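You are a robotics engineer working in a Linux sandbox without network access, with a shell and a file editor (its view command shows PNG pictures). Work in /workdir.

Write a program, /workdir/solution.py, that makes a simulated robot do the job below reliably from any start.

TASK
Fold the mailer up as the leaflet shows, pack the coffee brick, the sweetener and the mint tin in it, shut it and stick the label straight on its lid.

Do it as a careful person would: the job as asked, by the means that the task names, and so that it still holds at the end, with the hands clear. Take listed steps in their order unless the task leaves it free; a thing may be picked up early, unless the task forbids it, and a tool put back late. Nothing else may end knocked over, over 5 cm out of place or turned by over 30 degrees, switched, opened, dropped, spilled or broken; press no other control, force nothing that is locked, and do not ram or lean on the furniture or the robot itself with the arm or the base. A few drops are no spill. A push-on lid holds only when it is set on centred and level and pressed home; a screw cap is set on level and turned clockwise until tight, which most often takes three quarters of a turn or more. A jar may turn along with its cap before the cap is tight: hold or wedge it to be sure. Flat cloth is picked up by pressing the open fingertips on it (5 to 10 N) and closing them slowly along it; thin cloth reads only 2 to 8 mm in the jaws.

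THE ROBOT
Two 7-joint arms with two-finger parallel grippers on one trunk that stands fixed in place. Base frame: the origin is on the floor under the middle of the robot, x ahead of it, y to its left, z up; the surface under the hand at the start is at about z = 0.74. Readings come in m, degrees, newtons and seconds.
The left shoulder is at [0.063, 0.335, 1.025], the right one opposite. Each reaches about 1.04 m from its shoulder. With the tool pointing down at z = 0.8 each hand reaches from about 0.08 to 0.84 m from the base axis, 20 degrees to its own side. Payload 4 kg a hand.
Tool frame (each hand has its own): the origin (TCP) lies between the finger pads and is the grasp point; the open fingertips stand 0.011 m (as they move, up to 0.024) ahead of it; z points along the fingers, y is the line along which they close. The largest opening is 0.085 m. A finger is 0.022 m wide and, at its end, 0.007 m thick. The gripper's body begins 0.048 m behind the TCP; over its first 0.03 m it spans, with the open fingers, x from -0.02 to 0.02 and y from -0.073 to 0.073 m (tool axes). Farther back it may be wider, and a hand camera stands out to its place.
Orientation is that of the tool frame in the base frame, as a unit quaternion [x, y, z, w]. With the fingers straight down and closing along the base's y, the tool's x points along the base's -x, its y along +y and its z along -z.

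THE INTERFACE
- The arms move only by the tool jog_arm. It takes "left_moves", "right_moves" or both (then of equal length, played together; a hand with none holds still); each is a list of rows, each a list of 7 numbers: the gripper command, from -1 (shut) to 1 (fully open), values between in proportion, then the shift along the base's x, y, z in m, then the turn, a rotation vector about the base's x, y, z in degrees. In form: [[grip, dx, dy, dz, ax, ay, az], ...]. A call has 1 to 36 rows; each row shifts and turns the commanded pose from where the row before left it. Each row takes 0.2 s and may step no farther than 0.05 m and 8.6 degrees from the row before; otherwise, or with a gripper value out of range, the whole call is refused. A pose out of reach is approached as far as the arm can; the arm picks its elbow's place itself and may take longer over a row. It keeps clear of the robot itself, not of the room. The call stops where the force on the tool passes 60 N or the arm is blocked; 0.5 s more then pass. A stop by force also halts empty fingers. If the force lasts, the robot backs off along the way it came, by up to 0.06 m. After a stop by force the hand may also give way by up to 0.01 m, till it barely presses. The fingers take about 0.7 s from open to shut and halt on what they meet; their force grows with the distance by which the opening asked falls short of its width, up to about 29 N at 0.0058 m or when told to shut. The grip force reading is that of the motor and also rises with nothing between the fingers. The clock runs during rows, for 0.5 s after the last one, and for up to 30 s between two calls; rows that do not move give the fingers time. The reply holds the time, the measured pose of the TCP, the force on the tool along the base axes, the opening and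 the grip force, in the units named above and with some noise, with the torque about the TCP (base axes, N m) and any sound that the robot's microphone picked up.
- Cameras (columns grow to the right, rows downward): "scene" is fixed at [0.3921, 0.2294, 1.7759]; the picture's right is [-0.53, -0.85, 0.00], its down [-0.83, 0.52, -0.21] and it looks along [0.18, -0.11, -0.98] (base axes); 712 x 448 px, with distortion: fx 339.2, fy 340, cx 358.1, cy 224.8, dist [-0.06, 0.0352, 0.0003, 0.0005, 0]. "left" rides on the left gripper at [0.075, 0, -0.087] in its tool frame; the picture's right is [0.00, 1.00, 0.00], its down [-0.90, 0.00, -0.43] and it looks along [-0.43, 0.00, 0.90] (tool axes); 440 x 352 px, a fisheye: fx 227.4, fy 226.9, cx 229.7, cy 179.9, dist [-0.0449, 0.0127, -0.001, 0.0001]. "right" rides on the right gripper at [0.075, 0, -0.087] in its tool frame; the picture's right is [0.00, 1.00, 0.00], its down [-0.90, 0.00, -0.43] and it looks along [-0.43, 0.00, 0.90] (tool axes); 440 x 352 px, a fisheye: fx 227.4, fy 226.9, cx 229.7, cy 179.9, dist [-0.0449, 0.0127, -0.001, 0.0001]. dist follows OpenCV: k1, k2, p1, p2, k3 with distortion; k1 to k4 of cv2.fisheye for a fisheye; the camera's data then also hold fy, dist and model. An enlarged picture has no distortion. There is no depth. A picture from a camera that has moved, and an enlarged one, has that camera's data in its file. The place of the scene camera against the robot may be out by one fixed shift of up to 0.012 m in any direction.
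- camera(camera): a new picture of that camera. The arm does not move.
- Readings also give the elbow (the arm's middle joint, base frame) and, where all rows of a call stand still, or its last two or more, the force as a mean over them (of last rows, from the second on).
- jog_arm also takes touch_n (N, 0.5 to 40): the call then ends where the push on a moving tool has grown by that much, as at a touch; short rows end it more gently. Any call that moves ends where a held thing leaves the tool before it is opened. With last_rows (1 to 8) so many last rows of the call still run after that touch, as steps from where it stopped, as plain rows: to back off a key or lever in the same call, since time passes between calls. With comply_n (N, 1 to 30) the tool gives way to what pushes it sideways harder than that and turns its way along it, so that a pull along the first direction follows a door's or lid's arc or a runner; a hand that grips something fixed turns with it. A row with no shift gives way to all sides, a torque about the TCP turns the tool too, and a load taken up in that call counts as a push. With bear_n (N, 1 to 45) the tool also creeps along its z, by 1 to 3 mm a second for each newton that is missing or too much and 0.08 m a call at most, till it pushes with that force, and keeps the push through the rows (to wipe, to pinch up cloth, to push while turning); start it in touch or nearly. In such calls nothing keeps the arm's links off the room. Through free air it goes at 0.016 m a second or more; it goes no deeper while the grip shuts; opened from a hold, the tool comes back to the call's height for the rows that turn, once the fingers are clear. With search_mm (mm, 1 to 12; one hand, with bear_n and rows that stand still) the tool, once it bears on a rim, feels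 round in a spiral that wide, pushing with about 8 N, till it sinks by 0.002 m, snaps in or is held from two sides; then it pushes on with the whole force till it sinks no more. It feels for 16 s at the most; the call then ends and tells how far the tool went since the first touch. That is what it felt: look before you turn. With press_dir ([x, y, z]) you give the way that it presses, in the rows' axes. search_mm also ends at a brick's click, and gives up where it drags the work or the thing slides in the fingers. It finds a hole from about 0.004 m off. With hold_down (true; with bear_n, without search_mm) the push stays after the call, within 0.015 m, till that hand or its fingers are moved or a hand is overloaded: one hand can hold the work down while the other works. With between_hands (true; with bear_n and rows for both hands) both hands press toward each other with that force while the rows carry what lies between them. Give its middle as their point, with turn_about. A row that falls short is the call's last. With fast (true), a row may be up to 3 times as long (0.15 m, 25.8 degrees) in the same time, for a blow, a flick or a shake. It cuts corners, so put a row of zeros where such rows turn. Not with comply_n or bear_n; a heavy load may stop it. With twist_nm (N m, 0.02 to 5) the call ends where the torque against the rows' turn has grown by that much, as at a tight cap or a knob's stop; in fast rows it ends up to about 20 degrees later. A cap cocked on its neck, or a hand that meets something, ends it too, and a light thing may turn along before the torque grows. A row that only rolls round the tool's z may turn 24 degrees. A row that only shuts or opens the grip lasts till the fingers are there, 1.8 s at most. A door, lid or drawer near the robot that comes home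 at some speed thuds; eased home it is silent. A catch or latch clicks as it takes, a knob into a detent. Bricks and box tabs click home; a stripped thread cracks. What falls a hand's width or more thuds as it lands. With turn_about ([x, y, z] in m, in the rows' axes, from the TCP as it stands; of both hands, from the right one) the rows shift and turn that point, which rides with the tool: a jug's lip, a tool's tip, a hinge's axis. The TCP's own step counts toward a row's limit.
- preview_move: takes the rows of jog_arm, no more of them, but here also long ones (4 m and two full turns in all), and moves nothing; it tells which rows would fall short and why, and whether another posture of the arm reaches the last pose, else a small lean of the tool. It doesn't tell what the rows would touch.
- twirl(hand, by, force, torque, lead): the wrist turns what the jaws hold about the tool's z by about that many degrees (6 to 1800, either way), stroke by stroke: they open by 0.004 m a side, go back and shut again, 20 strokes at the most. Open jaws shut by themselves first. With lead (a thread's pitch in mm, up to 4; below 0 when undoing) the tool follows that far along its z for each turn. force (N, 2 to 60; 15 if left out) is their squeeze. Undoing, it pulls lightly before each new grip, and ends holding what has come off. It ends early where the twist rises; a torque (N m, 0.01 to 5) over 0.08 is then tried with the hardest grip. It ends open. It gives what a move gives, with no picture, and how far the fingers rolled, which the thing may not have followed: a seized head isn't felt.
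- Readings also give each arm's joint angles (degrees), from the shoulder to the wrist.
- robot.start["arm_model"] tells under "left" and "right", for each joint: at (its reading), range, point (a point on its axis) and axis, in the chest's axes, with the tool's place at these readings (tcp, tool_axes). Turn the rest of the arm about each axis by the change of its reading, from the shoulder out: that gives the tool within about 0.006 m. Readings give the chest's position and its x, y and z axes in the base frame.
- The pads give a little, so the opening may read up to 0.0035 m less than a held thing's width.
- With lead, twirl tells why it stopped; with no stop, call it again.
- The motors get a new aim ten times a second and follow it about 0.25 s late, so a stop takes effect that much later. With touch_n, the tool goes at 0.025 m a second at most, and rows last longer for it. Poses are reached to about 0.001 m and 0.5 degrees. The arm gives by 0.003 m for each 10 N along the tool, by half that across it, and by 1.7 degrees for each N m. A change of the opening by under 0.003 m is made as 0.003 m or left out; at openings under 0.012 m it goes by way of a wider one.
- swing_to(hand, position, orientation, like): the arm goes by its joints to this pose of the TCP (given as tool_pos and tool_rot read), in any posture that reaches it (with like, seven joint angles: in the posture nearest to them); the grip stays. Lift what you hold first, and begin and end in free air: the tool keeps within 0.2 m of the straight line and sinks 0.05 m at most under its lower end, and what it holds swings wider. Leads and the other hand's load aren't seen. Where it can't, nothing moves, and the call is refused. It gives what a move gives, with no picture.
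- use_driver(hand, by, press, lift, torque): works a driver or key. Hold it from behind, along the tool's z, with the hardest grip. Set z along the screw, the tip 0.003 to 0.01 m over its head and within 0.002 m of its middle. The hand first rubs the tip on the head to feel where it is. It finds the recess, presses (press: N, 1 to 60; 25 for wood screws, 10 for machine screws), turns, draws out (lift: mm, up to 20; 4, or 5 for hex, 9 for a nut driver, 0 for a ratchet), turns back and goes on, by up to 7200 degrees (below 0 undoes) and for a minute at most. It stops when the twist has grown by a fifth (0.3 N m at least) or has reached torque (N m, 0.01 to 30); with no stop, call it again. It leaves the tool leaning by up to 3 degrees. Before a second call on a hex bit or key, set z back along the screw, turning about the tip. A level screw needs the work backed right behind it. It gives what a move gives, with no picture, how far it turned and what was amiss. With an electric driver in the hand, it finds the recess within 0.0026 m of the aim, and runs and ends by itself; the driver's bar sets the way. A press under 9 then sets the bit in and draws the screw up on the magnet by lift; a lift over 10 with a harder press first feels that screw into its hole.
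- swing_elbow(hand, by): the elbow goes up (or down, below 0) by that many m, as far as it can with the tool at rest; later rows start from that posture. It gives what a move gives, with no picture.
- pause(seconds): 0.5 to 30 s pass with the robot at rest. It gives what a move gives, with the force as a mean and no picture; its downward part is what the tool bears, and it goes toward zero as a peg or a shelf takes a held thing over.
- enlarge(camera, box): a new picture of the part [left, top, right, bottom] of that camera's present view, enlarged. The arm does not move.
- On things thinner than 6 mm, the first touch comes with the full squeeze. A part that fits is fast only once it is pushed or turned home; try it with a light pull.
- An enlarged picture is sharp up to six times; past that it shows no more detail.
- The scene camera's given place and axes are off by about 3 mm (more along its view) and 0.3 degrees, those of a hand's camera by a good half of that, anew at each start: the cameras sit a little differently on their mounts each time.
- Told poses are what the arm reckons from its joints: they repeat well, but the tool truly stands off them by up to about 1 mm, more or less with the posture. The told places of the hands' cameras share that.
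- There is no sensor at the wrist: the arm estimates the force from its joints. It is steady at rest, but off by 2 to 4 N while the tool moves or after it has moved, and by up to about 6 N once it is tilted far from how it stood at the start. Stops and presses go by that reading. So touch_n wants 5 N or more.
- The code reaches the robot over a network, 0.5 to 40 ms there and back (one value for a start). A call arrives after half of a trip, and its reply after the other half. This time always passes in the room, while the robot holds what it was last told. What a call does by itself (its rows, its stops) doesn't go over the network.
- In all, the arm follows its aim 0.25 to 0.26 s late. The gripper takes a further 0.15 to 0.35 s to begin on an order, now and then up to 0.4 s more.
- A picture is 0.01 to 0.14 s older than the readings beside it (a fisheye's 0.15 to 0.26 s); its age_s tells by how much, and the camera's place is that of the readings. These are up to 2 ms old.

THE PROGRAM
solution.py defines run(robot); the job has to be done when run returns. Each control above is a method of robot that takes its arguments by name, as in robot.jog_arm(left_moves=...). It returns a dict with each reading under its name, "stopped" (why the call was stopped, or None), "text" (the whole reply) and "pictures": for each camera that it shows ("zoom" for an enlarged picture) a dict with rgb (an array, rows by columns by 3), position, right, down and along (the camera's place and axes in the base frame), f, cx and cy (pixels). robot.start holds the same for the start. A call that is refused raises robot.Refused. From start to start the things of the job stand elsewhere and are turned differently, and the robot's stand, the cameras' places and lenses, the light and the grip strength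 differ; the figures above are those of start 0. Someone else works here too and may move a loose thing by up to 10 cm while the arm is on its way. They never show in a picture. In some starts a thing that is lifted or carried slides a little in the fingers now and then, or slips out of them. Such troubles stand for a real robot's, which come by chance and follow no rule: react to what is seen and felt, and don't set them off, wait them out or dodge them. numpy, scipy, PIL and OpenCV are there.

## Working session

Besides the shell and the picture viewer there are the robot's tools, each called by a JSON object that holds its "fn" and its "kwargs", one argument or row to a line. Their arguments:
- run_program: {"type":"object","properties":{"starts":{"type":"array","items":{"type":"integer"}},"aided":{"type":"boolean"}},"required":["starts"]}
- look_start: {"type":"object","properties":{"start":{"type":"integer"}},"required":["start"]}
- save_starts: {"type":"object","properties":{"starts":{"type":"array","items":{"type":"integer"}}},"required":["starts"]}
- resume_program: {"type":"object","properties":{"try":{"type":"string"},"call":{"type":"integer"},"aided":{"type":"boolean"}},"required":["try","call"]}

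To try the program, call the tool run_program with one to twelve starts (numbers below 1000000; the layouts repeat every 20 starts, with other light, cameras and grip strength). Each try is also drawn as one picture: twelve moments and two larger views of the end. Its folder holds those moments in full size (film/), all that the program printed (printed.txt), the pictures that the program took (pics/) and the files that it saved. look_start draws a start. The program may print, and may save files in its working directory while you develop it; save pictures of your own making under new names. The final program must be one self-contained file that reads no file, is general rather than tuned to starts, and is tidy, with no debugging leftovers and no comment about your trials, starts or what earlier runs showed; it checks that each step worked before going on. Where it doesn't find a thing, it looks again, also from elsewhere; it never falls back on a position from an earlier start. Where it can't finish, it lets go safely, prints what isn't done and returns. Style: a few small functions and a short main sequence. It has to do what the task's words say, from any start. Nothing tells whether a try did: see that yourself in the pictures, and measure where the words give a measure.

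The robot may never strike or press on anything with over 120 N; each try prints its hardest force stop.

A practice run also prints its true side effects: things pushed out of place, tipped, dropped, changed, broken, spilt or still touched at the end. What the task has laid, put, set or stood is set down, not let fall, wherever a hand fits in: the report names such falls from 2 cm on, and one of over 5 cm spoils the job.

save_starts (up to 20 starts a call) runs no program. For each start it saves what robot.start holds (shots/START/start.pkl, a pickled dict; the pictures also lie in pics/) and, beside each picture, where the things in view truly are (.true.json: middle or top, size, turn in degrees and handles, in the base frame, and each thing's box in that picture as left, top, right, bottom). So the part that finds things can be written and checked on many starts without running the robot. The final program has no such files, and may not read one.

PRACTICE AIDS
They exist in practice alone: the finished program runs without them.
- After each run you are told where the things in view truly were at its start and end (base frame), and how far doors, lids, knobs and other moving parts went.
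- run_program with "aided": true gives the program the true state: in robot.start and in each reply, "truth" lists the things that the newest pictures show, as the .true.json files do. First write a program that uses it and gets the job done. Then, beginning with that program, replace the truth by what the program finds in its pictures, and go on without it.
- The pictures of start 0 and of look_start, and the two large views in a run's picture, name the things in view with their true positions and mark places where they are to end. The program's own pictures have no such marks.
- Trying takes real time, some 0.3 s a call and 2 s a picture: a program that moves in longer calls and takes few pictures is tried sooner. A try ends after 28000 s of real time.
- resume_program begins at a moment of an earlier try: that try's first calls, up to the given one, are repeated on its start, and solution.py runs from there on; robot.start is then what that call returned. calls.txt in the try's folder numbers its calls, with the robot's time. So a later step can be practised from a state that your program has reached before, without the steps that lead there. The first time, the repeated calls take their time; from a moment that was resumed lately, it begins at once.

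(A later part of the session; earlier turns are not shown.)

```bash
cd /workdir && sed -n 1,640p solution.py
```

```text
"""Fold a mailer, pack three goods in it, shut it and stick a label on its lid.

Lengths are in mm and heights are over the table. The mailer's frame has its origin in the middle
of the floor, x to the right and y toward the lid. A hand's moves are written for the right hand
and mirrored for the left one, so a positive x is always that hand's own side.
"""
import contextlib
import itertools
import re
import time

import cv2
import numpy as np
from scipy import ndimage
from scipy.spatial.transform import Rotation

TABLE = np.array([0.0, 0.0, 740.0])
X, Y, Z = np.eye(3)
SQUARE = -90.0  # yaw of a mailer whose front wall faces the robot
TRIES = 3


class Unfinished(Exception):
    """The job cannot go on."""


class Blocked(Exception):
    """A move was stopped by something in its way."""


# ---------------------------------------------------------------- geometry

def sin(angle):
    return np.sin(np.radians(angle))


def cos(angle):
    return np.cos(np.radians(angle))


def wrap(angle):
    return (angle + 180) % 360 - 180


def bearing(vector):
    return np.degrees(np.arctan2(vector[1], vector[0]))


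def unit(vector):
    return np.asarray(vector, float) / np.linalg.norm(vector)


def turn(rotation_vector):
    return Rotation.from_rotvec(rotation_vector, degrees=True).as_matrix()


def tool(along, camera):
    """Tool axes with the fingers pointing along one way and the camera on the given side."""
    z = unit(along)
    x = unit(camera - z * np.dot(camera, z))
    return np.column_stack([x, np.cross(z, x), z])


def grid(xs, ys, z=0.0):
    return np.stack(np.meshgrid(xs, ys, [z], indexing="ij"), -1)[:, :, 0].astype(float)


class Frame:
    """A place and a turn on the table."""

    def __init__(self, x, y, yaw, scale=1.0):
        self.x, self.y, self.yaw, self.scale = x, y, yaw, scale
        self.origin = np.array([x, y, 0.0])
        self.axes = turn(Z * yaw)

    def to_base(self, points):
        return self.origin + self.scale * np.asarray(points, float) @ self.axes.T

    def from_base(self, points):
        return (np.asarray(points, float) - self.origin) @ self.axes / self.scale


# ---------------------------------------------------------------- vision

def outline(*chains, low=0.0, high=2.4, sides=(1,)):
    """Samples (x, y, low z, high z, outward x, outward y) of edges that run anticlockwise."""
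    samples = []
    for chain, side in itertools.product(chains, sides):
        for start, end in zip(np.array(chain[:-1], float), np.array(chain[1:], float)):
            along, count = unit(end - start), max(1, int(np.linalg.norm(end - start) / 6))
            for x, y in np.linspace(start, end, count + 2)[1:-1]:
                samples.append((side * x, y, low, high, side * along[1], -along[0]))
    return np.array(samples)


def rectangle(length, width):
    return np.array([(-1, -1), (1, -1), (1, 1), (-1, 1), (-1, -1)]) * (length / 2, width / 2)


BOTH = (1, -1)
PANEL = ([(180, -64), (246, -61)], [(249, -47), (249, -23)], [(246, -21), (246, 21)],
         [(249, 23), (249, 47)], [(246, 61), (180, 64)])
PANELS = outline(*PANEL, sides=BOTH)
FLAT_FRONT = outline([(12, -135), (100, -135), (137, -131.5), (162, -118), (162, -72)], sides=BOTH)
FLAT_LID = outline([(162, 72), (162, 118), (137, 131.5)],
                   [(118, 147), (135, 165), (152, 193), (152, 238), (92.5, 258.5)], sides=BOTH)
FLAT_FLAP = outline([(87.5, 270), (87.5, 303)], [(62, 328.5), (0, 328.5)], sides=BOTH)
BLANK = np.vstack([PANELS, FLAT_FRONT, FLAT_LID, FLAT_FLAP])
FRONT_WALL = outline([(12, -67.7), (98, -67.7)], high=69.7, sides=BOTH)
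BACK_WALL = outline([(92, 67.7), (0, 67.7)], high=71.3, sides=BOTH)
INNER_FOOT = [(180.5, -60), (180.5, 60)]
SIDE_WALL = [(104.4, -66), (104.4, 66)]
LABEL_TOP = 75.0
LABEL_EDGES = rectangle(95, 95)
LABEL = outline(LABEL_EDGES, low=LABEL_TOP, high=LABEL_TOP)
FEEDER = outline([(60, -24), (60, 95), (-60, 95), (-60, -24)], high=LABEL_TOP)  # in the label's frame
PLAN_STEP = 4.0
PLAN = grid(np.arange(100, 1100, PLAN_STEP), np.arange(-640, 640, PLAN_STEP))
SURE = 0.35  # the support or score from which a fit is trusted
BLUE, BROWN = 0.3, 0.68  # on the card layer, the table lies under the one and card over the other
GOODS = {  # length, width, and how much a warmth and a greenness look like it (1 is fully)
    "coffee brick": (82, 48, lambda warm, green: (warm > 0.6) * (-green - 0.03) / 0.2),
    "sweetener": (76, 46, lambda warm, green: (warm > 0.75) * (green - 0.05) / 0.18),
    "mint tin": (51, 51, lambda warm, green: (warm < 0.6) * (green - 0.05) / 0.3),
}


class Picture:
    """A camera's picture as layers of light and of colour, measured from the table's blue."""

    def __init__(self, data):
        self.data = data
        self.position = 1000 * np.array(data["position"]) - TABLE
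        self.axes = np.array([data["right"], data["down"], data["along"]], float)
        smooth = cv2.GaussianBlur(np.asarray(data["rgb"], np.float32), (0, 0), 0.8) + 8
        red, _, blue = np.moveaxis(np.log(smooth), -1, 0)
        layers = {"light": np.minimum(red, blue), "card": red - blue}
        red, green, blue = np.moveaxis(np.log(-np.log(1 - smooth / 265)), -1, 0)  # highlights unbleached
        layers.update(warm=red - blue, green=green - (red + blue) / 2)
        table = layers["card"] < np.percentile(layers["card"][::4, ::4], 15)
        self.layers = {name: layer - np.median(layer[table]) for name, layer in layers.items()}
        self.layers["card"] /= np.clip(np.percentile(self.layers["card"][::4, ::4], 88), 0.45, 0.72)

    def correct(self, seen, true):
        """Move the camera so that what it saw at one frame lies at the other."""
        self.position = true.to_base(seen.from_base(self.position))
        self.axes = self.axes @ seen.axes @ true.axes.T
        return self

    def hide(self, centres, radius):
        """Blank out what lies behind balls of this radius."""
        for centre, u, v in zip(centres, *np.nan_to_num(self.pixels(centres), nan=-1e4)):
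            size = self.data["f"] * radius / np.linalg.norm(centre - self.position)
            for layer in self.layers.values():
                cv2.circle(layer, (int(u), int(v)), int(size), np.nan, cv2.FILLED)

    def pixels(self, points):
        x, y, z = np.moveaxis((points - self.position) @ self.axes.T, -1, 0)
        z = np.where(z > 1, z, np.nan)
        u, v, k = x / z, y / z, self.data.get("dist")
        r2 = u * u + v * v + 1e-12
        if self.data.get("model") == "fisheye":
            t = np.arctan(np.sqrt(r2))
            stretch = t * np.polyval([k[3], k[2], k[1], k[0], 1], t * t) / np.sqrt(r2)
            u, v = u * stretch, v * stretch
        elif k is not None:
            stretch = np.polyval([k[4], k[1], k[0], 1], r2)
            u, v = (u * stretch + 2 * k[2] * u * v + k[3] * (r2 + 2 * u * u),
                    v * stretch + 2 * k[3] * u * v + k[2] * (r2 + 2 * v * v))
        return (self.data["f"] * u + self.data["cx"] - 0.5,
                self.data.get("fy", self.data["f"]) * v + self.data["cy"] - 0.5)

    def sample(self, layer, points):
        """The layer's values where the points show; NaN outside the picture."""
        u, v = np.nan_to_num(self.pixels(points), nan=-9)
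        return ndimage.map_coordinates(self.layers[layer], [v, u], order=1, cval=np.nan)


def silhouette(picture, frame, edges):
    """The edges as points and normals in the frame: a wall's foot from outside, else its top."""
    normals = np.column_stack([edges[:, 4:], np.zeros(len(edges))])
    points = edges[:, :3].copy()
    inside = np.sum((frame.from_base(picture.position) - points) * normals, 1) < 0
    points[inside, 2] = edges[inside, 3]
    known = np.isfinite(points[:, 2])
    return points[known], normals[known]


def edge_offsets(picture, layer, points, normals, reach):
    """How far out along each normal the thing's edge shows; NaN where it does not."""
    steps = np.arange(-reach - 4, reach + 4.1, 0.5)
    profile = picture.sample(layer, points[:, None] + steps[:, None] * normals[:, None])
    slope = np.nan_to_num(ndimage.gaussian_filter1d(profile, 2.0, order=1, mode="nearest"))
    best, rows = 8 + slope[:, 8:-8].argmin(1), np.arange(len(points))
    inner, outer = profile[rows, best - 8], profile[rows, best + 8]
    if layer == "card":
        found = (inner > 0.55) & (outer < np.minimum(0.7, inner - 0.3))
    else:
        found = inner - outer > 0.15
    return np.where(found & (np.abs(steps[best]) < reach), steps[best], np.nan)


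def fit_edges(pictures, layer, edges, frame, free_scale=False):
    """The nearby frame that fits the pictures, and how well they pin its weaker direction (1 is well)."""
    prior = np.diag([0.3, 0.3, 1e3, 2e3 if free_scale else 1e12])
    for reach in (14, 7, 4):
        rows, offsets = [], []
        for picture in pictures:
            p, n = silhouette(picture, frame, edges)
            offsets.append(edge_offsets(picture, layer, frame.to_base(p), n @ frame.axes.T, reach))
            rows.append(np.column_stack([n[:, :2], np.cross(p, n)[:, 2], np.sum(p * n, 1)]))
        rows, offsets = np.vstack(rows), np.concatenate(offsets)
        rows, offsets = rows[np.isfinite(offsets)], offsets[np.isfinite(offsets)]
        step = np.zeros(4)
        for width in np.geomspace(reach, 1.5, 6):
            weighted = rows.T / (1 + ((offsets - rows @ step) / width) ** 2) ** 2
            step = np.linalg.solve(weighted @ rows + prior, weighted @ offsets)
        x, y, _ = frame.to_base([step[0], step[1], 0])
        frame = Frame(x, y, frame.yaw + np.degrees(step[2]), frame.scale + step[3])
    normals = rows[np.abs(offsets - rows @ step) < 2, :2]
    seen, known = (np.linalg.eigvalsh(each.T @ each)[0] for each in (normals, edges[:, 4:]))
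    return frame, seen / known


def search(picture, plan, points, weights, centres, yaws):
    """The frame at which weighted points score most on a plan view of the picture, and that score."""
    plan, eye, best = np.nan_to_num(plan), picture.position, (None, -np.inf)
    centres = centres.reshape(-1, 1, 3)
    stretch = (eye[2] / (eye[2] - points[:, 2]))[:, None]
    for yaw in yaws:
        ground = eye[:2] + (centres + points @ turn(Z * yaw).T - eye)[..., :2] * stretch
        cells = np.rint((ground - PLAN[0, 0, :2]) / PLAN_STEP).astype(int)
        scores = plan.take(cells[..., 0] * plan.shape[1] + cells[..., 1], mode="clip") @ weights
        if scores.max() > best[1]:
            best = (Frame(*centres[scores.argmax(), 0, :2], yaw), scores.max())
    return best


def search_card(picture, edges, guess, spread, swing):
    """A rough frame of the mailer within so many mm and degrees of a guess."""
    points, normals = silhouette(picture, guess, edges[::1 + len(edges) // 100])
    plan = np.clip((picture.sample("card", PLAN) - 0.45) / 0.25, -1, 1)
    weights = np.repeat([1.0, -1.0], len(points))
    for step, margin in ((12, 12), (3, 5)):
        span = np.arange(-spread, spread + 1, step)
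        yaws = guess.yaw + np.arange(-swing, swing + 0.1, step / 3)
        probes = np.vstack([points - margin * normals, points + margin * normals])
        guess, _ = search(picture, plan, probes, weights, grid(guess.x + span, guess.y + span), yaws)
        spread, swing = 15, 5
    return guess


def search_square(picture, centres):
    """A rough frame of the label, as a white square whose turn is known to a quarter."""
    points, normals = silhouette(picture, Frame(0, 0, 0), LABEL[::2])
    probes = np.vstack([points - 7 * normals, points + 7 * normals])
    weights = np.repeat([1.0, -1.0], len(points))
    plan = ndimage.grey_closing(np.nan_to_num(picture.sample("light", PLAN)), size=3).clip(-0.2, 0.4)
    rough, _ = search(picture, plan, probes, weights, centres, np.arange(0, 90, 6))
    span = np.arange(-12, 13, 2)
    return search(picture, plan, probes, weights, grid(rough.x + span, rough.y + span),
                  rough.yaw + np.arange(-8, 9, 2))[0]


def search_label(pictures, centres):
    """The label's frame, with y toward the dark feeder's body; None if it does not show."""
    def feeder_fit(frame):
        steps = []
        for picture in pictures:
            points, normals = silhouette(picture, frame, FEEDER)
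            inner, outer = (picture.sample("light", frame.to_base(points + margin * normals))
                            for margin in (-6, 6))
            steps.append(np.clip(outer - inner, -0.3, 0.3) * (inner < 0))
        return np.nansum(steps)

    fits = [fit_edges([each], "light", LABEL, search_square(each, centres)) for each in pictures]
    label, support = max(fits, key=lambda fit: fit[1])
    turns = [Frame(label.x, label.y, wrap(label.yaw + 90 * quarter)) for quarter in range(4)]
    return max(turns, key=feeder_fit) if support > SURE else None


def likeness(picture, name, points):
    """How much a grid of points looks like a good, from 0 to 1, with its print filled in."""
    warm, green = (np.nan_to_num(picture.sample(layer, points)) for layer in ("warm", "green"))
    return ndimage.grey_closing(GOODS[name][2](warm, green).clip(0, 1), size=5)


def find_good(pictures, name, centres):
    """The frame of a good near one of the centres, x along its length; None if it does not show."""
    length, width, _ = GOODS[name]
    edges, span, fits = outline(rectangle(length, width), low=15, high=15), np.arange(-9, 10, 1.5), []
    for picture in pictures:
        plan = likeness(picture, name, PLAN) + 0.15 * (picture.sample("warm", PLAN) > 0.3)
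        points, normals = silhouette(picture, Frame(0, 0, 0), edges)
        probes = np.vstack([points * (0.5, 0.5, 1), points - 3 * normals, points + 6 * normals])
        weights = np.repeat([0.5, 0.5, -1], len(points)) / len(points)
        rough, _ = search(picture, plan, probes[::2], weights[::2], centres, np.arange(0, 180, 20))
        fits.append(search(picture, plan, probes, weights, grid(rough.x + span, rough.y + span),
                           rough.yaw + np.arange(-16, 17)))
    good, score = max(fits, key=lambda fit: fit[1])
    return good if score > SURE else None


def table_depth(picture):
    """Where the free table begins and ends in front of the robot."""
    table = picture.sample("card", PLAN) < BLUE
    table = ndimage.binary_opening(table, np.ones((3, 3)))
    xs, ys = PLAN[:, 0, 0], PLAN[0, :, 1]
    near = xs[np.argmax(table[:, (ys > -400) & (ys < 300)].mean(1) > 0.12)]
    ends = xs[::-1][table[::-1, (ys > -150) & (ys < 100)].argmax(0)]
    return near, np.percentile(ends, 30)


# ---------------------------------------------------------------- arms

TIP = 23.5  # from the TCP to the shut fingertips
ROW_TIME, MAX_ROWS, ROW_TURN = 0.2, 36, 8.4
FAST = 225  # mm a second
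DOWN, OUT, AHEAD = -Z, X, Y
UPRIGHT = (DOWN, OUT)  # a tool's way along the fingers, and its camera's side
PARK = np.array([400.0, -380.0, 270.0])


def pose_of(tip, axes):
    """A pose as tip, tilt from straight down and the camera's bearing: fit to interpolate."""
    axis = np.cross(DOWN, axes[:, 2]) + 1e-12
    tilt = unit(axis) * np.degrees(np.arctan2(np.linalg.norm(axis), -axes[2, 2]))
    return np.array([*tip, *tilt, bearing(turn(-tilt) @ axes[:, 0])])


def axes_of(pose):
    return turn(pose[3:6]) @ tool(DOWN, np.array([cos(pose[6]), sin(pose[6]), 0]))


def tcp_of(pose):
    """The TCP in the base frame, in metres."""
    return (pose[:3] + TABLE - TIP * axes_of(pose)[:, 2]) / 1000


class Hand:
    """One hand: what it reads, where it is told to be, and the poses that it has yet to pass."""

    def __init__(self, job, name, side):
        self.job, self.name, self.side = job, name, side
        self.mirror = np.array([side, 1.0, 1.0])
        self.shoulder = np.array([63.0, -335.0 * side, 285.0])
        self.gap, self.holds, self.queue, self.aim = self.opening, None, [], None
        self.sync()

    def reading(self, key):
        return np.array(self.job.readings[f"{self.name}_{key}"], float)

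    @property
    def opening(self):
        return 1000 * float(self.reading("opening"))

    @property
    def loaded(self):
        """Whether the fingers are shut on one of the goods."""
        return self.gap == 0 and self.opening > 15

    @property
    def force(self):
        """The force on the tool along the hand's own axes of the mailer."""
        return self.reading("contact_force") @ self.job.box.axes * self.mirror

    @property
    def pose(self):
        axes = Rotation.from_quat(self.reading("tool_rot")).as_matrix()
        return pose_of(1000 * self.reading("tool_pos") - TABLE + TIP * axes[:, 2], axes)

    @property
    def where(self):
        return self.job.box.from_base(self.pose[:3]) * self.mirror

    @property
    def goal(self):
        return self.queue[-1][0] if self.queue else self.aim

    def wrist(self, pose):
        """The wrist as seen from the shoulder."""
        return pose[:3] - 334 * axes_of(pose)[:, 2] - self.shoulder

    def forearm(self):
        """Points along the arm from the elbow to the gripper's body."""
        pose, elbow = self.pose, 1000 * self.reading("elbow") - TABLE
        wrist, body = (pose[:3] - back * axes_of(pose)[:, 2] for back in (334, 150))
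        return np.vstack([np.linspace(elbow, wrist, 12), np.linspace(wrist, body, 8)])

    def roll(self, pose):
        """How far the last joint has to be from the middle of its range."""
        return wrap(pose[6] - bearing(self.wrist(pose)))

    def leaning(self, tip):
        """The way for the fingers to point: down, and outward as far as the arm's length asks."""
        out = (tip - self.shoulder) * (1, 1, 0)
        return DOWN + unit(out) * np.clip((np.hypot(np.linalg.norm(out), tip[2] + 49) - 705) / 250, 0, 0.5)

    def sync(self):
        """Take the measured pose as the one that the next rows start from."""
        pose = self.pose
        wound = bearing(self.wrist(pose)) + self.side * self.reading("joint angles")[6]
        pose[6] = wound + wrap(pose[6] - wound)
        self.aim = pose

    def steps(self, start, end, speed):
        turning = np.linalg.norm(end[3:6] - start[3:6]) + abs(end[6] - start[6])
        count = max(1, np.linalg.norm(end[:3] - start[:3]) / (speed * ROW_TIME), turning / ROW_TURN)
        return list(np.linspace(start, end, int(np.ceil(count - 1e-6)) + 1)[1:])

    def reach(self, tip, axes, gap=None, speed=150, wait=0):
        """Queue a move to a pose in the base frame, rolling the way that the last joint allows."""
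        start, end = self.goal, pose_of(tip, axes)
        if abs(wrap(end[6] - start[6])) < 45:
            end[6] = start[6] + wrap(end[6] - start[6])
        else:
            end[6] = bearing(self.wrist(end)) + self.roll(end)
        self.gap = self.gap if gap is None else gap
        self.queue += [(pose, self.gap) for pose in self.steps(start, end, speed) + [end] * wait]
        return self

    def to(self, point, facing=None, gap=None, speed=150, wait=0):
        """Queue a move to a point in the hand's own axes of the mailer."""
        box, axes = self.job.box, axes_of(self.goal)
        if facing is not None:
            axes = box.axes @ tool(*(self.mirror * way for way in facing))
        return self.reach(box.to_base(self.mirror * point), axes, gap, speed, wait)

    def path(self, points, speed=150, wait=0):
        for point in points:
            self.to(point, speed=speed)
        return self.wait(wait)

    def wait(self, rows):
        self.queue += [(self.goal, self.gap)] * rows
        return self

    def grip(self, gap, wait=2):
        self.gap = gap
        return self.wait(1 + wait)

    def rise(self, height, speed=150):
        """Queue a move straight up to at least this height."""
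        x, y, z = self.goal[:3]
        return self.reach((x, y, max(z, height)), axes_of(self.goal), speed=speed)

    def release(self):
        """Queue taking the hand off what it holds down."""
        if self.holds is not None:
            self.holds = None
            self.reach(self.pose[:3] + 2 * Z, axes_of(self.aim), speed=80).rise(120)
        return self

    def give_way(self, other):
        """Queue waiting till the other hand has left the mailer."""
        over = [np.linalg.norm((pose[:3] - self.job.box.origin)[:2]) < 130 for pose, _ in other.queue]
        return self.wait(sum(over) - len(self.queue))

    def park(self):
        """Queue going to the side, out of the scene camera's view of the work."""
        self.release().rise(150)
        return self.reach(PARK * (1, self.side, 1), tool(DOWN, -self.side * Y), speed=FAST)

    def rows(self, count):
        """The next queued poses as rows of jog_arm; a hand that runs out stands still."""
        self.wait(count - len(self.queue))
        poses, rows = [self.aim] + [pose for pose, _ in self.queue], []
        for last, pose, (_, gap) in zip(poses, poses[1:count + 1], self.queue):
            spin = Rotation.from_matrix(axes_of(pose) @ axes_of(last).T).as_rotvec(degrees=True)
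            row = [np.clip(gap / 42.5 - 1, -1, 1), *(tcp_of(pose) - tcp_of(last)), *spin]
            rows.append([round(float(value), 7) for value in row])
        return rows

    def resume(self, done):
        """After a call that ended early, queue the rest of the way from where the hand stands."""
        rest = self.queue[done:]
        self.sync()
        self.queue = [(step, gap) for pose, gap in rest[:1] for step in self.steps(self.aim, pose, FAST)]
        self.queue += rest[1:]

    def swing(self, tip, axes, like=None):
        """Go to a pose by the joints, which may change the arm's posture."""
        pose = pose_of(tip, axes)
        if like is None:
            like = [self.side * bearing(self.wrist(pose)), 40, 0, 85, 0, 55, self.side * self.roll(pose)]
        self.job.go()
        try:
            reply = self.job.call("swing_to", hand=self.name, position=tcp_of(pose).tolist(),
                                  orientation=Rotation.from_matrix(axes).as_quat().tolist(),
                                  like=[float(angle) for angle in like])
        except self.job.robot.Refused as refusal:
            raise Blocked(str(refusal)) from refusal
        self.sync()
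        if reply["stopped"]:
            raise Blocked(reply["stopped"])

    def settle(self):
        """Make sure that a free hand stands where it was told to, its elbow up and no joint flipped."""
        if abs(np.prod(sin(self.reading("joint angles")[1:3]))) > 0.25:
            self.job.call("swing_elbow", hand=self.name, by=0.3)
        aim, pose, joints = self.aim, self.pose, self.reading("joint angles")
        off = np.linalg.norm(pose[:3] - aim[:3])
        askew = np.degrees(Rotation.from_matrix(axes_of(pose) @ axes_of(aim).T).magnitude())
        if off > 2 or askew > 1.5:
            self.sync()
        if off > 30 or askew > 8 or abs(joints[2]) > 100 or joints[5] < 0:
            self.unwind()
            self.reach((*aim[:2], max(150, aim[2])), axes_of(aim), speed=FAST).reach(aim[:3], axes_of(aim))
            self.job.go()

    def unwind(self):
        """Go as near to the parking place as the joints allow, and swing into the usual posture there."""
        parked = self.park().goal
        with contextlib.suppress(Blocked):
            self.job.go()
        self.swing(parked[:3], axes_of(parked))


class Job:
    """The robot and what it knows of the table."""

    def __init__(self, robot):
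        self.robot, self.readings = robot, dict(robot.start)
        self.scene = Picture(robot.start["pictures"]["scene"])
        self.correction = (Frame(0, 0, 0), Frame(0, 0, 0))  # of the scene camera's place
        self.box, self.edges, self.walls = Frame(0, 0, SQUARE), BLANK, set()
        self.goods, self.lifted, self.packed = {}, set(), set()
        self.label = self.near = self.far = None
        self.pictures, self.clicks, self.calibrated = [], 0, False
        self.left, self.right = self.hands = Hand(self, "left", -1), Hand(self, "right", 1)

    def other(self, hand):
        return self.left if hand is self.right else self.right

    def call(self, control, **arguments):
        reply = getattr(self.robot, control)(**arguments)
        self.readings.update(reply)
        self.clicks += sum(line.count("click") for line in re.findall("heard:.*", reply["text"]))
        return reply

    def go(self, **options):
        """Play the queued moves of both hands together, going on after harmless breaks."""
        breaks = 0
        while hands := [hand for hand in self.hands if hand.queue]:
            count = min(MAX_ROWS, max(len(hand.queue) for hand in hands))
            moves = {f"{hand.name}_moves": hand.rows(count) for hand in hands}
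            reply = self.call("jog_arm", **moves, **options)
            let_go = re.search(r"row (\d+).*left the tool", reply["stopped"] or "")
            short = re.search(r"out of reach.*?row (\d+)", reply["text"])
            breaks += bool(let_go or short)
            if reply["stopped"] and not let_go or breaks > 8:
                for hand in self.hands:
                    hand.resume(len(hand.queue))
                raise Blocked(reply["stopped"] or "out of reach")
            for hand in hands:
                if let_go or short:
                    hand.resume(int(let_go.group(1)) - 1 if let_go else int(short.group(1)))
                else:
                    hand.aim, hand.queue = hand.queue[count - 1][0], hand.queue[count:]
            for hand in self.hands:
                if hand.holds and hand.force[2] < 10 and not hand.queue:
                    if not (let_go or short):
                        raise Blocked("the hold on the mailer is lost")
                    hand.wait(1).resume(0)

    def bear(self, hand, newtons, way):
        """Play a hand's queued moves while it pushes along a way of its own axes."""
        self.go(bear_n=newtons, press_dir=(self.box.axes @ (hand.mirror * way)).tolist())
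        hand.sync()

    def stand(self):
        """Finish the queued moves and let the cameras catch up."""
        self.go()
        for hand in self.hands:
            if hand.holds is None and not hand.loaded:
                hand.settle()
        time.sleep(0.25)

    def picture(self, camera):
        picture = Picture(self.call("camera", camera=camera)["pictures"][camera])
        return picture.correct(*self.correction) if camera == "scene" else picture

    def close_up(self, centre, radius):
        """An enlarged scene picture of the table round a point."""
        u, v = self.scene.pixels(np.asarray(centre) + grid((-radius, radius), (-radius, radius)))
        height, width = self.scene.layers["light"].shape
        box = np.clip([u.min(), v.min(), u.max(), v.max()], 0, [width, height, width, height])
        reply = self.call("enlarge", camera="scene", box=[int(edge) for edge in box])
        picture = Picture(reply["pictures"]["zoom"]).correct(*self.correction)
        for hand in self.hands:
            picture.hide(hand.forearm(), 65)
        return picture

    def glance(self):
        """Take a picture of the mailer with each camera."""
        self.stand()
        self.pictures = [self.close_up(self.box.to_base((0, 60, 0)), 260),
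                         self.picture("left"), self.picture("right")]

    def look(self, *more_edges):
        """Find the mailer again; False if it has moved. One that an arm hides is taken to be in place."""
        self.glance()
        edges = np.vstack([self.edges, *more_edges])
        box, support = fit_edges(self.pictures, "card", edges, self.box)
        if support < SURE and not any(hand.holds for hand in self.hands):
            rough = search_card(self.picture("scene"), edges, self.box, 120, 24)
            box, support = max((box, support), fit_edges(self.pictures, "card", edges, rough),
                               key=lambda fit: fit[1])
        if support < SURE / 2:
            if any(hand.holds or np.linalg.norm(hand.where[:2]) < 150 for hand in self.hands):
                return True
            raise Blocked("the mailer does not show")
        moved = np.linalg.norm(box.origin - self.box.origin) > 25
        self.box = box
        return not moved

    def sees_past(self, *points):
        """Whether the last look showed the table through these points, or at least no card."""
        values = [picture.sample("card", self.box.to_base(points)) for picture in self.pictures]
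        return (any(np.mean(seen < BLUE) >= 0.5 for seen in values)
                or not any(np.mean(seen > BROWN) >= 0.5 for seen in values))

    def withdraw(self):
        """Let go of the card, lift the hands off the work, the holding one last, and park them."""
        order = sorted(self.hands, key=lambda hand: hand.holds is not None)
        for hand in order:
            hand.queue, hand.holds = [], None
        for hand in order:
            if hand.opening > 1.2:
                hand.grip(max(70, hand.opening))
            hand.rise(290, speed=100)
            with contextlib.suppress(Blocked):
                self.go()
        for hand in self.hands:
            hand.unwind()


# ---------------------------------------------------------------- placing the mailer

BLANK_AREA = [(-250, 250, -68, 68), (-195, 195, -135, 135), (-152, 152, 135, 260), (-90, 90, 260, 330)]
```

```bash
cd /workdir && sed -n 640,1120p solution.py
```

```text
BLANK_AREA = [(-250, 250, -68, 68), (-195, 195, -135, 135), (-152, 152, 135, 260), (-90, 90, 260, 330)]
RIGHT_AREA = [(-250, 250, -68, 68), (-162, 162, -135, 135)]
LEFT_AREA = [(-250, 105, -68, 68), (-162, 105, -135, 135)]
FLAP_ROOM = [(-60, 130, 260, 400)]  # what the hands need round the card
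RIGHT_ROOM = [(0, 290, -145, 145), (0, 215, -160, 160)]
LEFT_ROOM = [(-300, 195, -55, 55), (-215, 0, -160, 160)]
ACROSS = np.arange(-130, 141, 5)  # the ys at which both hands can work on the mailer
MIDDLE = np.array([0.0, 58.0, 0.0])  # of the smallest circle round the flat blank
NOTCH = np.array([173.3, 74.3, 0.0])  # a fingertip in the corner between an ear and a side wall


def survey(job):
    """Park the hands and find the table's edges, the blank, the label and the goods."""
    for hand in job.hands:
        hand.park().grip(0, wait=0)
    job.stand()
    scene = job.picture("scene")
    job.near, job.far = table_depth(scene)
    job.box = search_card(scene, BLANK, Frame(job.near + 200, 0, 0), 228, 180)
    job.look()
    job.far = max(job.far, job.box.to_base(BLANK[:, :3])[:, 0].max())
    locate_label(job, scene, job.pictures[2])
    find_goods(job, scene, job.pictures[1])
    return True


def locate_label(job, *pictures):
    """Search for the label in these pictures, and then in new ones from other places."""
    centres = grid(np.arange(job.near, job.far, 8), np.arange(-560, -100, 8))
    places = [(300, -480, 270), (560, -330, 240), (400, -150, 270)]
    while (label := search_label(pictures, centres)) is None:
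        if not places:
            raise Unfinished("the label does not show")
        job.right.reach(places.pop(0), tool(DOWN, -Y), speed=FAST)
        job.stand()
        pictures = job.picture("scene"), job.picture("right")
    job.label = label


def find_goods(job, *pictures):
    """Note where the unpacked goods lie, on the left of the feeder, and tell which of them show."""
    centres = grid(np.arange(job.near, job.far + 30, 10), np.arange(job.label.y + 130, 560, 10))
    found = {name: find_good(pictures, name, centres) for name in GOODS if name not in job.packed}
    found = {name: good for name, good in found.items() if good}
    job.goods.update(found)
    return found


def crowding(job, frame, area):
    """How deep the goods, and above all the feeder, would lie in rectangles round a frame."""
    def depths(points, radius):
        x, y, _ = frame.from_base(np.reshape(points, (-1, 3))).T
        gaps = np.min([np.max([x0 - x, x - x1, y0 - y, y - y1], 0) for x0, x1, y0, y1 in area], 0)
        return np.maximum(0, radius - gaps)

    goods = [good.origin for good in job.goods.values()]
    return 20 * depths(job.label.to_base(FEEDER[::2, :3]), 18).max() + depths(goods, 45).sum()


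def between(start, end, part):
    """A frame on the way from one to another; the shift is over before a long turn is."""
    yaw = start.yaw + part * (end.yaw - start.yaw)
    shift = min(1.0, part * (1 + abs(end.yaw - start.yaw) / 40))
    middle = (1 - shift) * start.to_base(MIDDLE) + shift * end.to_base(MIDDLE)
    x, y, _ = middle - turn(Z * yaw) @ MIDDLE
    return Frame(x, y, yaw)


def free_place(job, xs, ys, area, room=()):
    """The square place that disturbs the least, on the way there and once there."""
    yaw = job.box.yaw + (SQUARE - job.box.yaw + 270) % 360 - 270
    stops = 5 + int(abs(yaw - job.box.yaw) / 8)

    def cost(place):
        way = [between(job.box, place, part) for part in np.linspace(0, 1, stops)[1:-1]]
        swept = np.max([crowding(job, frame, area) for frame in way])
        distance = np.linalg.norm(place.origin - job.box.origin)
        return crowding(job, place, [*area, *room]) + swept / 2 + distance / 15

    return min((Frame(x, y, yaw) for x in xs for y in ys), key=cost)


def lies_at(job, place, distance, angle):
    return np.linalg.norm(job.box.origin - place.origin) < distance and abs(job.box.yaw - place.yaw) < angle


def flap_line(job):
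    """How far out the flat blank lies while its flap is within reach, and the ys that it may have."""
    x = max(job.near + 20, np.clip(job.far - 405, 350, 400))
    return x, np.arange(-120, 31 + 1.8 * max(0, 400 - x), 5)


def calibrate(job):
    """Correct the scene camera's place by how the hand cameras see the flat blank."""
    seen, support = fit_edges(job.pictures[:1], "card", BLANK, job.box, free_scale=True)
    true, hand_support = fit_edges(job.pictures[1:], "card", BLANK, job.box)
    if min(support, hand_support) > 0.25 and not job.calibrated:
        job.correction, job.box, job.calibrated = (seen, true), true, True
        job.near, job.far = (true.to_base(seen.from_base(x * X))[0] for x in (job.near, job.far))


def blank_place(job):
    """The blank's front edge lies just over the table's, or well inside where that is too near."""
    return free_place(job, [job.near + (120 if job.near > 260 else 175)], ACROSS, BLANK_AREA)


def cage_grip(job, place):
    """The hands' notches that allow the most of the turn to a place, and that part of the turn."""
    wanted, options = place.yaw - job.box.yaw, []
    for signs in itertools.product((1, -1), (1, -1), (1,)):
        notches = {job.left: np.array(signs), job.right: np.array(signs) * (-1, -1, 1)}
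        angle = wrap(job.box.yaw + bearing(NOTCH * signs))
        turned = np.clip(wanted, min(0, 15 - angle), max(0, 165 - angle))
        stretch = max(np.linalg.norm((job.box.to_base(NOTCH * sign) - hand.shoulder)[:2])
                      for hand, sign in notches.items())
        cost = abs(wanted - turned) + abs(angle + turned / 2 - 90) / 10 + 3 * max(0, stretch - 700)
        if 10 < angle < 170:
            options.append((cost, notches, turned / wanted if wanted else 1.0))
    return min(options, key=lambda option: option[0])[1:]


def cage_camera(job, hand, sign, end):
    """The side for a caging hand's camera: outside, unless the last joint cannot follow the turn so."""
    first, last = (pose_of(frame.to_base(NOTCH * sign), frame.axes @ tool(DOWN, X * sign))
                   for frame in (job.box, end))
    rolled = end.yaw - job.box.yaw - wrap(bearing(hand.wrist(last)) - bearing(hand.wrist(first)))
    midway = wrap(hand.roll(first) + rolled / 2)
    return X * sign * (1 if abs(midway) < max(90, 140 - abs(rolled) / 2) else -1)


def slide_blank(job):
    """Cage the flat blank between two fingertips and slide it square before the robot."""
    place = blank_place(job)
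    if job.calibrated and lies_at(job, place, 10, 4):
        return True
    notches, part = cage_grip(job, place)
    end = between(job.box, place, part)
    cameras = {hand: cage_camera(job, hand, sign, end) for hand, sign in notches.items()}

    def cage(frame, play, height, speed):
        for hand, sign in notches.items():
            tip = frame.to_base((NOTCH + (play, play, height)) * sign)
            hand.reach(tip, tool(hand.leaning(tip), frame.axes @ cameras[hand]), 0, speed)

    cage(job.box, 9, 110, FAST)
    if not job.look():
        return False
    calibrate(job)
    place = blank_place(job)
    cage(job.box, 9, 10, 150)
    job.go()
    cage(job.box, 9, -0.7, 30)
    cage(job.box, -2.5, -0.7, 30)
    job.go()
    count = int(np.linalg.norm(place.origin - job.box.origin) / 10 + abs(place.yaw - job.box.yaw) / 3)
    for frame in [between(job.box, place, step) for step in np.linspace(0, part, count + 2)[1:]]:
        cage(frame, -2.5, -0.7, FAST)
    job.go()
    job.box = frame
    for play, height in ((-2.5, 0.5), (9, 1), (9, 110)):
        cage(job.box, play, height, 120)
    job.look()
    return lies_at(job, place, 10, 4)


def pinches_card(hand):
    return 1.2 < hand.opening < 6.5


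def carry(job, hand, place):
    """Take the mailer by its front wall and draw it over the table to a place."""
    other = job.other(hand).park()
    hand.release()
    if lies_at(job, place, 12, 2.5):
        job.go()
        return True
    hand.rise(130).give_way(other).to((45, -68, 140), UPRIGHT, 60, FAST)
    if not job.look():
        return False
    hand.to((45, -67, 35)).grip(0)
    job.go()
    held = pinches_card(hand)
    if held:
        job.box = place
        hand.to((45, -66.5, 35), UPRIGHT, speed=90, wait=1)
    hand.grip(60, wait=1).rise(130)
    job.go()
    return held


def place_for_flap(job):
    x, ys = flap_line(job)
    return carry(job, job.left, free_place(job, [x], ys, BLANK_AREA, FLAP_ROOM))


def place_for_side(job, hand):
    xs = max(470, job.near + 120) + np.array([0, 30])
    space = (RIGHT_AREA, RIGHT_ROOM) if hand is job.right else (LEFT_AREA, LEFT_ROOM)
    find_goods(job, job.picture("scene"))
    return carry(job, job.other(hand), free_place(job, xs, ACROSS, *space))


def place_for_lid(job):
    yaw = job.box.yaw + wrap(SQUARE - job.box.yaw)
    return carry(job, job.right, Frame(max(510, job.near + 130), 30, yaw))


def place_for_label(job):
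    """Push the shut mailer out by its front wall if it has come too near for the right arm."""
    hand = job.left
    if job.box.x > 500:
        return True
    hand.to((0, -105, 140), (DOWN, AHEAD), 70, FAST)
    if not job.look():
        return False
    hand.to((0, -105, 25)).to((0, 515 - job.box.x - 78.7, 25), speed=60, wait=1)
    job.box = Frame(515, job.box.y, job.box.yaw)
    hand.to((0, -105, 25)).rise(140)
    job.look()
    return job.box.x > 500


# ---------------------------------------------------------------- folding

ON_FLOOR = (25, -5, 9), (-0.6, 0, -1)
ON_WALL = (103, -15, 63), (-0.62, 0, -1), 60, (8, 0)


def hold(job, hand, spot, along, gap=0, pull=(0, 0)):
    """Look at the mailer and hold it down at a spot, unless this hand does so already."""
    if hand.holds == spot:
        job.stand()
        return
    hand.release().to(np.add(spot, (30, 0, 110 - spot[2] / 2)), (along, OUT), gap, FAST)
    if not job.look():
        raise Blocked("the mailer has been moved")
    hand.path([np.add(spot, (0, 0, 45)), np.add(spot, (0, 0, 5))])
    job.go()
    free, aim = hand.force, np.add(spot, (1, -2, -16))
    hand.holds = spot
    hand.to(aim, speed=45, wait=1)
    job.go()
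    hand.to(aim + (hand.force - free - (*pull, 32)) / (1.5, 1.5, 1.8), speed=45)
    job.go()


def pry(job, hand, edge, way, span, rise, newtons, lead=0):
    """Push on a free edge that lies `span` out from its crease, and raise it by friction."""
    start = np.array([*edge, 0.0]) + 17.3 * way
    hand.path([start + lead * way + 50 * Z, start + lead * way + 6 * Z, start + 4 * Z])
    hand.path([start - Z, start - 11.5 * way - Z], speed=30, wait=1)
    job.go()
    hand.wait(6)
    for z in np.linspace(0, rise, 5)[1:]:
        hand.to(start - (11.5 + span - np.sqrt(span ** 2 - z ** 2)) * way + z * Z, speed=20)
    job.bear(hand, newtons, -way)


def stand_up(job, hand, edge, way, span):
    """Pry a flat panel twice, as the first time only softens its crease, and push it upright."""
    pry(job, hand, edge, way, span, span / 2, 14)
    hand.to(hand.where + 25 * way, wait=1)
    job.go()
    hand.sync()
    pry(job, hand, edge, way, span, span * 0.67, 12)
    hand.path([hand.where - 15 * way + 3 * Z, (*edge, span * 0.73) - (span - 12) * way], speed=60)
    job.go()
    hand.sync()


def behind(x, hinge, way, angle, radius):
    """Where a fingertip's side touches the back of a panel that is raised about a crease along x."""
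    out = 11.3 + radius * cos(angle) + 1.2 * sin(angle)
    return x, hinge + way * out, 1.2 + radius * sin(angle) - 1.2 * cos(angle)


def crease_front_wall(job):
    """Raise the front wall and bend it far over, so that it springs back upright."""
    hand = job.left
    hand.to((25, -152, 110), (DOWN, AHEAD), 0, FAST)
    hold(job, job.right, (0, 45, 9), (-0.7, -0.1, -1), pull=(0, 3))
    stand_up(job, hand, (25, -135), -Y, 68.5)
    arc = [behind(x, -66.5, -1, angle, 52) for x, angle in ((50, 90), (70, 105), (70, 120), (70, 140))]
    hand.path(arc, 100).to(behind(70, -66.5, -1, 160, 52), speed=60, wait=25)
    hand.path(arc[::-1] + [(50, -110, 50), (50, -130, 140)])
    job.edges = np.vstack([PANELS, FLAT_LID, FLAT_FLAP])
    job.look()
    return job.sees_past((-80, -110, 0), (-40, -110, 0), (40, -110, 0), (80, -110, 0))


def crease_flap(job):
    """Stand the tuck flap up, to serve as a handle for the lid."""
    hand = job.right
    hand.to((45, 335, 130), ((-0.36, 0, -1), AHEAD), 0, FAST)
    hold(job, job.left, (20, 180, 9), (-0.7, 0, -1), pull=(0, -3))
    stand_up(job, hand, (45, 328.5), Y, 63.5)
    arc = [behind(65, 265, 1, angle, 49) for angle in (90, 105, 120, 135)]
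    hand.path(arc, 100, wait=4).path(arc[-2::-1] + [(65, 305, 50), (65, 305, 130)])
    job.edges = np.vstack([PANELS, FLAT_LID])
    job.look()
    return job.sees_past((-50, 322, 0), (-20, 322, 0), (20, 322, 0), (50, 322, 0))


def raise_lid(job):
    """Pinch the flap and swing the lid and the back wall up by it."""
    hand = job.right

    def swing_up(*angles):
        for lid, flap in angles:
            way = np.array([0, cos(flap), sin(flap)])
            point = (30, 66.5 + 198.5 * cos(lid), 1.2 + 198.5 * sin(lid)) + 35 * way
            hand.to(point, (-way, OUT), speed=110)

    hand.to((30, 275, 120), ((0, 0.18, -1), OUT), 85)
    hold(job, job.left, (200, 20, 9), (-0.6, 0, -1))
    hand.to((30, 275, 25)).grip(0).to((30, 263, 35), wait=2)
    job.go()
    if not pinches_card(hand):
        hand.grip(85).rise(120)
        return False
    swing_up((10, 100), (20, 100), (35, 100), (50, 100), (70, 100), (90, 103), (110, 112), (122, 115))
    hand.wait(15)
    swing_up((105, 105), (90, 92))
    hand.grip(85, wait=1).to((30, 95, 295)).to((20, 250, 290), ((-0.2, 0, -1), AHEAD), 0, FAST)
    job.edges = PANELS
    job.look()
    return job.sees_past((-80, 255, 0), (-50, 255, 0), (50, 255, 0), (80, 255, 0))


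def crease_back_wall(job):
    """Push the back wall far over the floor, so that it springs back upright with the lid."""
    hand = job.right
    hand.to((20, 250, 290), ((-0.2, 0, -1), AHEAD), 0, FAST)
    hold(job, job.left, (200, 20, 9), (-0.6, 0, -1))
    way_in = [(75, 130), (90, 130), (105, 130), (120, 130), (122, 90), (124, 52)]
    # Low enough for the flap's edge to meet the gripper's body above its step, where it cannot catch.
    hand.to((20, 250, 98), speed=FAST).to((20, 205, 98)).to((20, 160, 118))
    hand.path([behind(20, 66.5, 1, *place) for place in way_in], 120)
    hand.path([behind(20, 66.5, 1, angle, 52) for angle in (140, 152, 160, 165)], 30, wait=25)
    hand.path([behind(20, 66.5, 1, angle, 52) for angle in (140, 120, 100)], 120)
    hand.path([(20, 140, 60), (200, 170, 200)])
    job.look()
    return job.sees_past((0, 130, 0), (40, 130, 0), (80, 130, 0))


def fold_ears(job, hand):
    """Bend the two ears of one side far inward, so that they rest along the floor's edge."""
    def facing(end, angle):
        """The back ear is started low, by the fingertip, or its wall would tip it onto the card."""
        back = -np.interp(angle, (90, 135), (0.75, 0.55)), np.interp(angle, (20, 70), (0, 0.35)), -1
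        return back if end > 0 else (-0.45, -0.2, -1), OUT

    def sweep(end, angles, speed):
        for angle in angles:
            off = 11 + 4 * sin(angle)
            x, y = 100 + 50 * cos(angle) + off * sin(angle), 69 - 50 * sin(angle) + off * cos(angle)
            hand.to((x, end * y, 14), facing(end, angle), speed=speed)

    hand.to((230, -30, 130), UPRIGHT, 0, FAST)
    hold(job, job.other(hand), *ON_FLOOR)
    for end in (-1, 1):
        hand.to((200, end * 30, 110), facing(end, 0))
        hand.path([(190, end * 135 - 5, 110), (144, end * 135 - 5, 14)])
        sweep(end, (-20, 0, 30, 60, 90, 110, 135, 162), 85)
        hand.wait(9)
        sweep(end, (135, 110, 90, 70), 110)
        hand.path([(150, end * 10, 40), (190, end * 10, 110)], 110)
    hand.to((200, 0, 130), UPRIGHT)
    job.look()
    side = hand.side
    return all(job.sees_past(*[(side * x, end * y, 35) for x, y in ((135, 78), (135, 88), (150, 90))])
               for end in (-1, 1))


def square_walls(job, hand):
    """Nudge the front and the back wall upright, so that the side wall can close over the ears."""
    hold(job, job.other(hand), *ON_FLOOR)
    hand.to((200, -60, 120), ((-0.3, 0, -1), OUT)).path([(75, -115, 110), (75, -115, 50)])
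    hand.to((75, -72, 50), speed=60, wait=3).path([(75, -115, 50), (75, -115, 120)])
    way_round = [(250, -20, 180), (220, 143, 180), (65, 143, 180)]
    hand.path(way_round, FAST).to((65, 58, 180), speed=70, wait=3).to((65, 143, 180))
    hand.path(way_round[1::-1], FAST)
    job.go()


def crease_inner_wall(job, hand):
    """Raise the inner wall's end and bend it over onto the outer wall."""
    square_walls(job, hand)
    hand.to((263, -8, 110), UPRIGHT, 0, FAST)
    hold(job, job.other(hand), *ON_FLOOR)
    job.look()
    pry(job, hand, (246, -8), X, 74, 47, 10)
    hand.path([hand.where - 15 * X, (195, -20, 45), (175, -20, 40), (135, -20, 40)], 60, wait=7)
    hand.path([(200, -20, 45), (235, -20, 45), (235, -20, 110)])
    job.edges = np.vstack([FRONT_WALL, side_edges(job, job.other(hand))])
    job.look(outline(INNER_FOOT, high=np.nan, sides=(hand.side,)))
    return job.sees_past(*[(hand.side * 232, y, 0) for y in (-45, -25, 25, 45)])


def side_edges(job, hand):
    """What shows of one side: its flat panels, or its wall once that stands."""
    if hand in job.walls:
        return outline(SIDE_WALL, high=71.5, sides=(hand.side,))
    return outline(*PANEL, sides=(hand.side,))


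def raise_outer_wall(job, hand):
    """Raise the outer wall against the ears."""
    hand.to((232, -18, 110), UPRIGHT, 0, FAST)
    hold(job, job.other(hand), *ON_FLOOR)
    pry(job, hand, (180, -18), X, 74, 48, 10, lead=35)
    hand.path([hand.where - 15 * X, (116, -18, 50)], 60, wait=7).path([(190, -18, 50), (230, -18, 120)])
    job.glance()
    return job.sees_past(*[(hand.side * 168, y, 0) for y in (-50, -25, 25, 50)])


def roll_inner_wall(job, hand):
    """Take both walls between the fingers, roll the inner one down and click its tabs home."""
    def straddle(wall, radius, offset, lean, gap, speed=60):
        finger = (103.2, 1.2) + radius * np.array([cos(wall), sin(wall)])
        finger += offset * np.array([-sin(wall), cos(wall)])
        x, z = finger + gap / 2 * np.array([-cos(lean), sin(lean)])
        hand.to((x, 0, z), (turn(Y * lean) @ (0, 0.4, -1), AHEAD), gap, speed)

    hold(job, job.other(hand), *ON_FLOOR)
    straddle(50, 110, -12, 50, 50, speed=150)
    for place in ((50, 70, -12, 50, 50), (50, 55, -9, 50, 50), (70, 55, -2, 50, 50), (87, 55, -2, 45, 50),
                  (87, 55, -2, 30, 50), (87, 55, -2, 15, 50), (87, 50, -2, 5, 50), (87, 38, -2, 0, 46),
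                  (88, 28, -2, 0, 36), (90, 22, -2, 0, 24)):
        straddle(*place)
    hand.wait(2).to((97, 0, 20), gap=16, speed=30, wait=4).to((99.5, 0, 20), gap=11, speed=30, wait=5)
    hand.to((99.5, 0, 5), speed=20, wait=3).grip(0, wait=3)
    job.clicks = 0
    job.go()
    for gap in (0, 13, 0, 0, 16, 0):
        if job.clicks < 2:
            hand.grip(gap, wait=11)
            job.bear(hand, 44, DOWN)
    hand.to((100, 0, 25), gap=30, speed=40, wait=2)
    job.go()
    hand.sync()
    hand.to((100, -20, 150))
    if job.clicks:
        job.walls.add(hand)
        job.edges = np.vstack([FRONT_WALL] + [side_edges(job, each) for each in job.hands])
    return job.clicks > 0


# ---------------------------------------------------------------- packing

LENGTHWISE = (((0, 0.4, -1), AHEAD), ((0, 0.15, -1), -AHEAD))
PACKING = {  # where the left hand lowers a good, the x that it slides it to, and the tool's facings
    "coffee brick": ((-34, 2), -34, LENGTHWISE),
    "sweetener": ((32, 2), 11, LENGTHWISE),
    "mint tin": ((65, -4), 47, (UPRIGHT, ((0.4, 0, -1), OUT))),
}
ASIDE = 300  # the left hand's x at which it clears the wing of the upright lid


def way_past_lid(job, name, height):
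    """The left hand's point between the mailer's side and a good."""
    x, y, _ = job.box.from_base(job.goods[name].origin) * job.left.mirror
    return max(x, ASIDE), min(y, 170), height


def stand_aside(job):
    job.left.release().rise(115).to((ASIDE, -40, 150), UPRIGHT, 80, FAST)
    job.look()


def choose_grip(job, name):
    """The tool's axes for picking a good up, and its facing for setting it down in the box."""
    hand, good, options = job.left, job.goods[name], []
    length, width, _ = GOODS[name]
    spins = np.arange(0, 360, 15) if length == width else good.yaw - job.box.yaw + np.array([90, -90])
    others = [each.origin for each in job.goods.values() if each is not good]
    for rank, facing in enumerate(PACKING[name][2]):
        for spin in spins:
            axes = turn(Z * spin) @ job.box.axes @ tool(*(hand.mirror * way for way in facing))
            poses = [pose_of(good.origin + z * Z, axes) for z in (7, 130)]
            reaches = np.array([np.linalg.norm(hand.wrist(pose)) for pose in poses])
```

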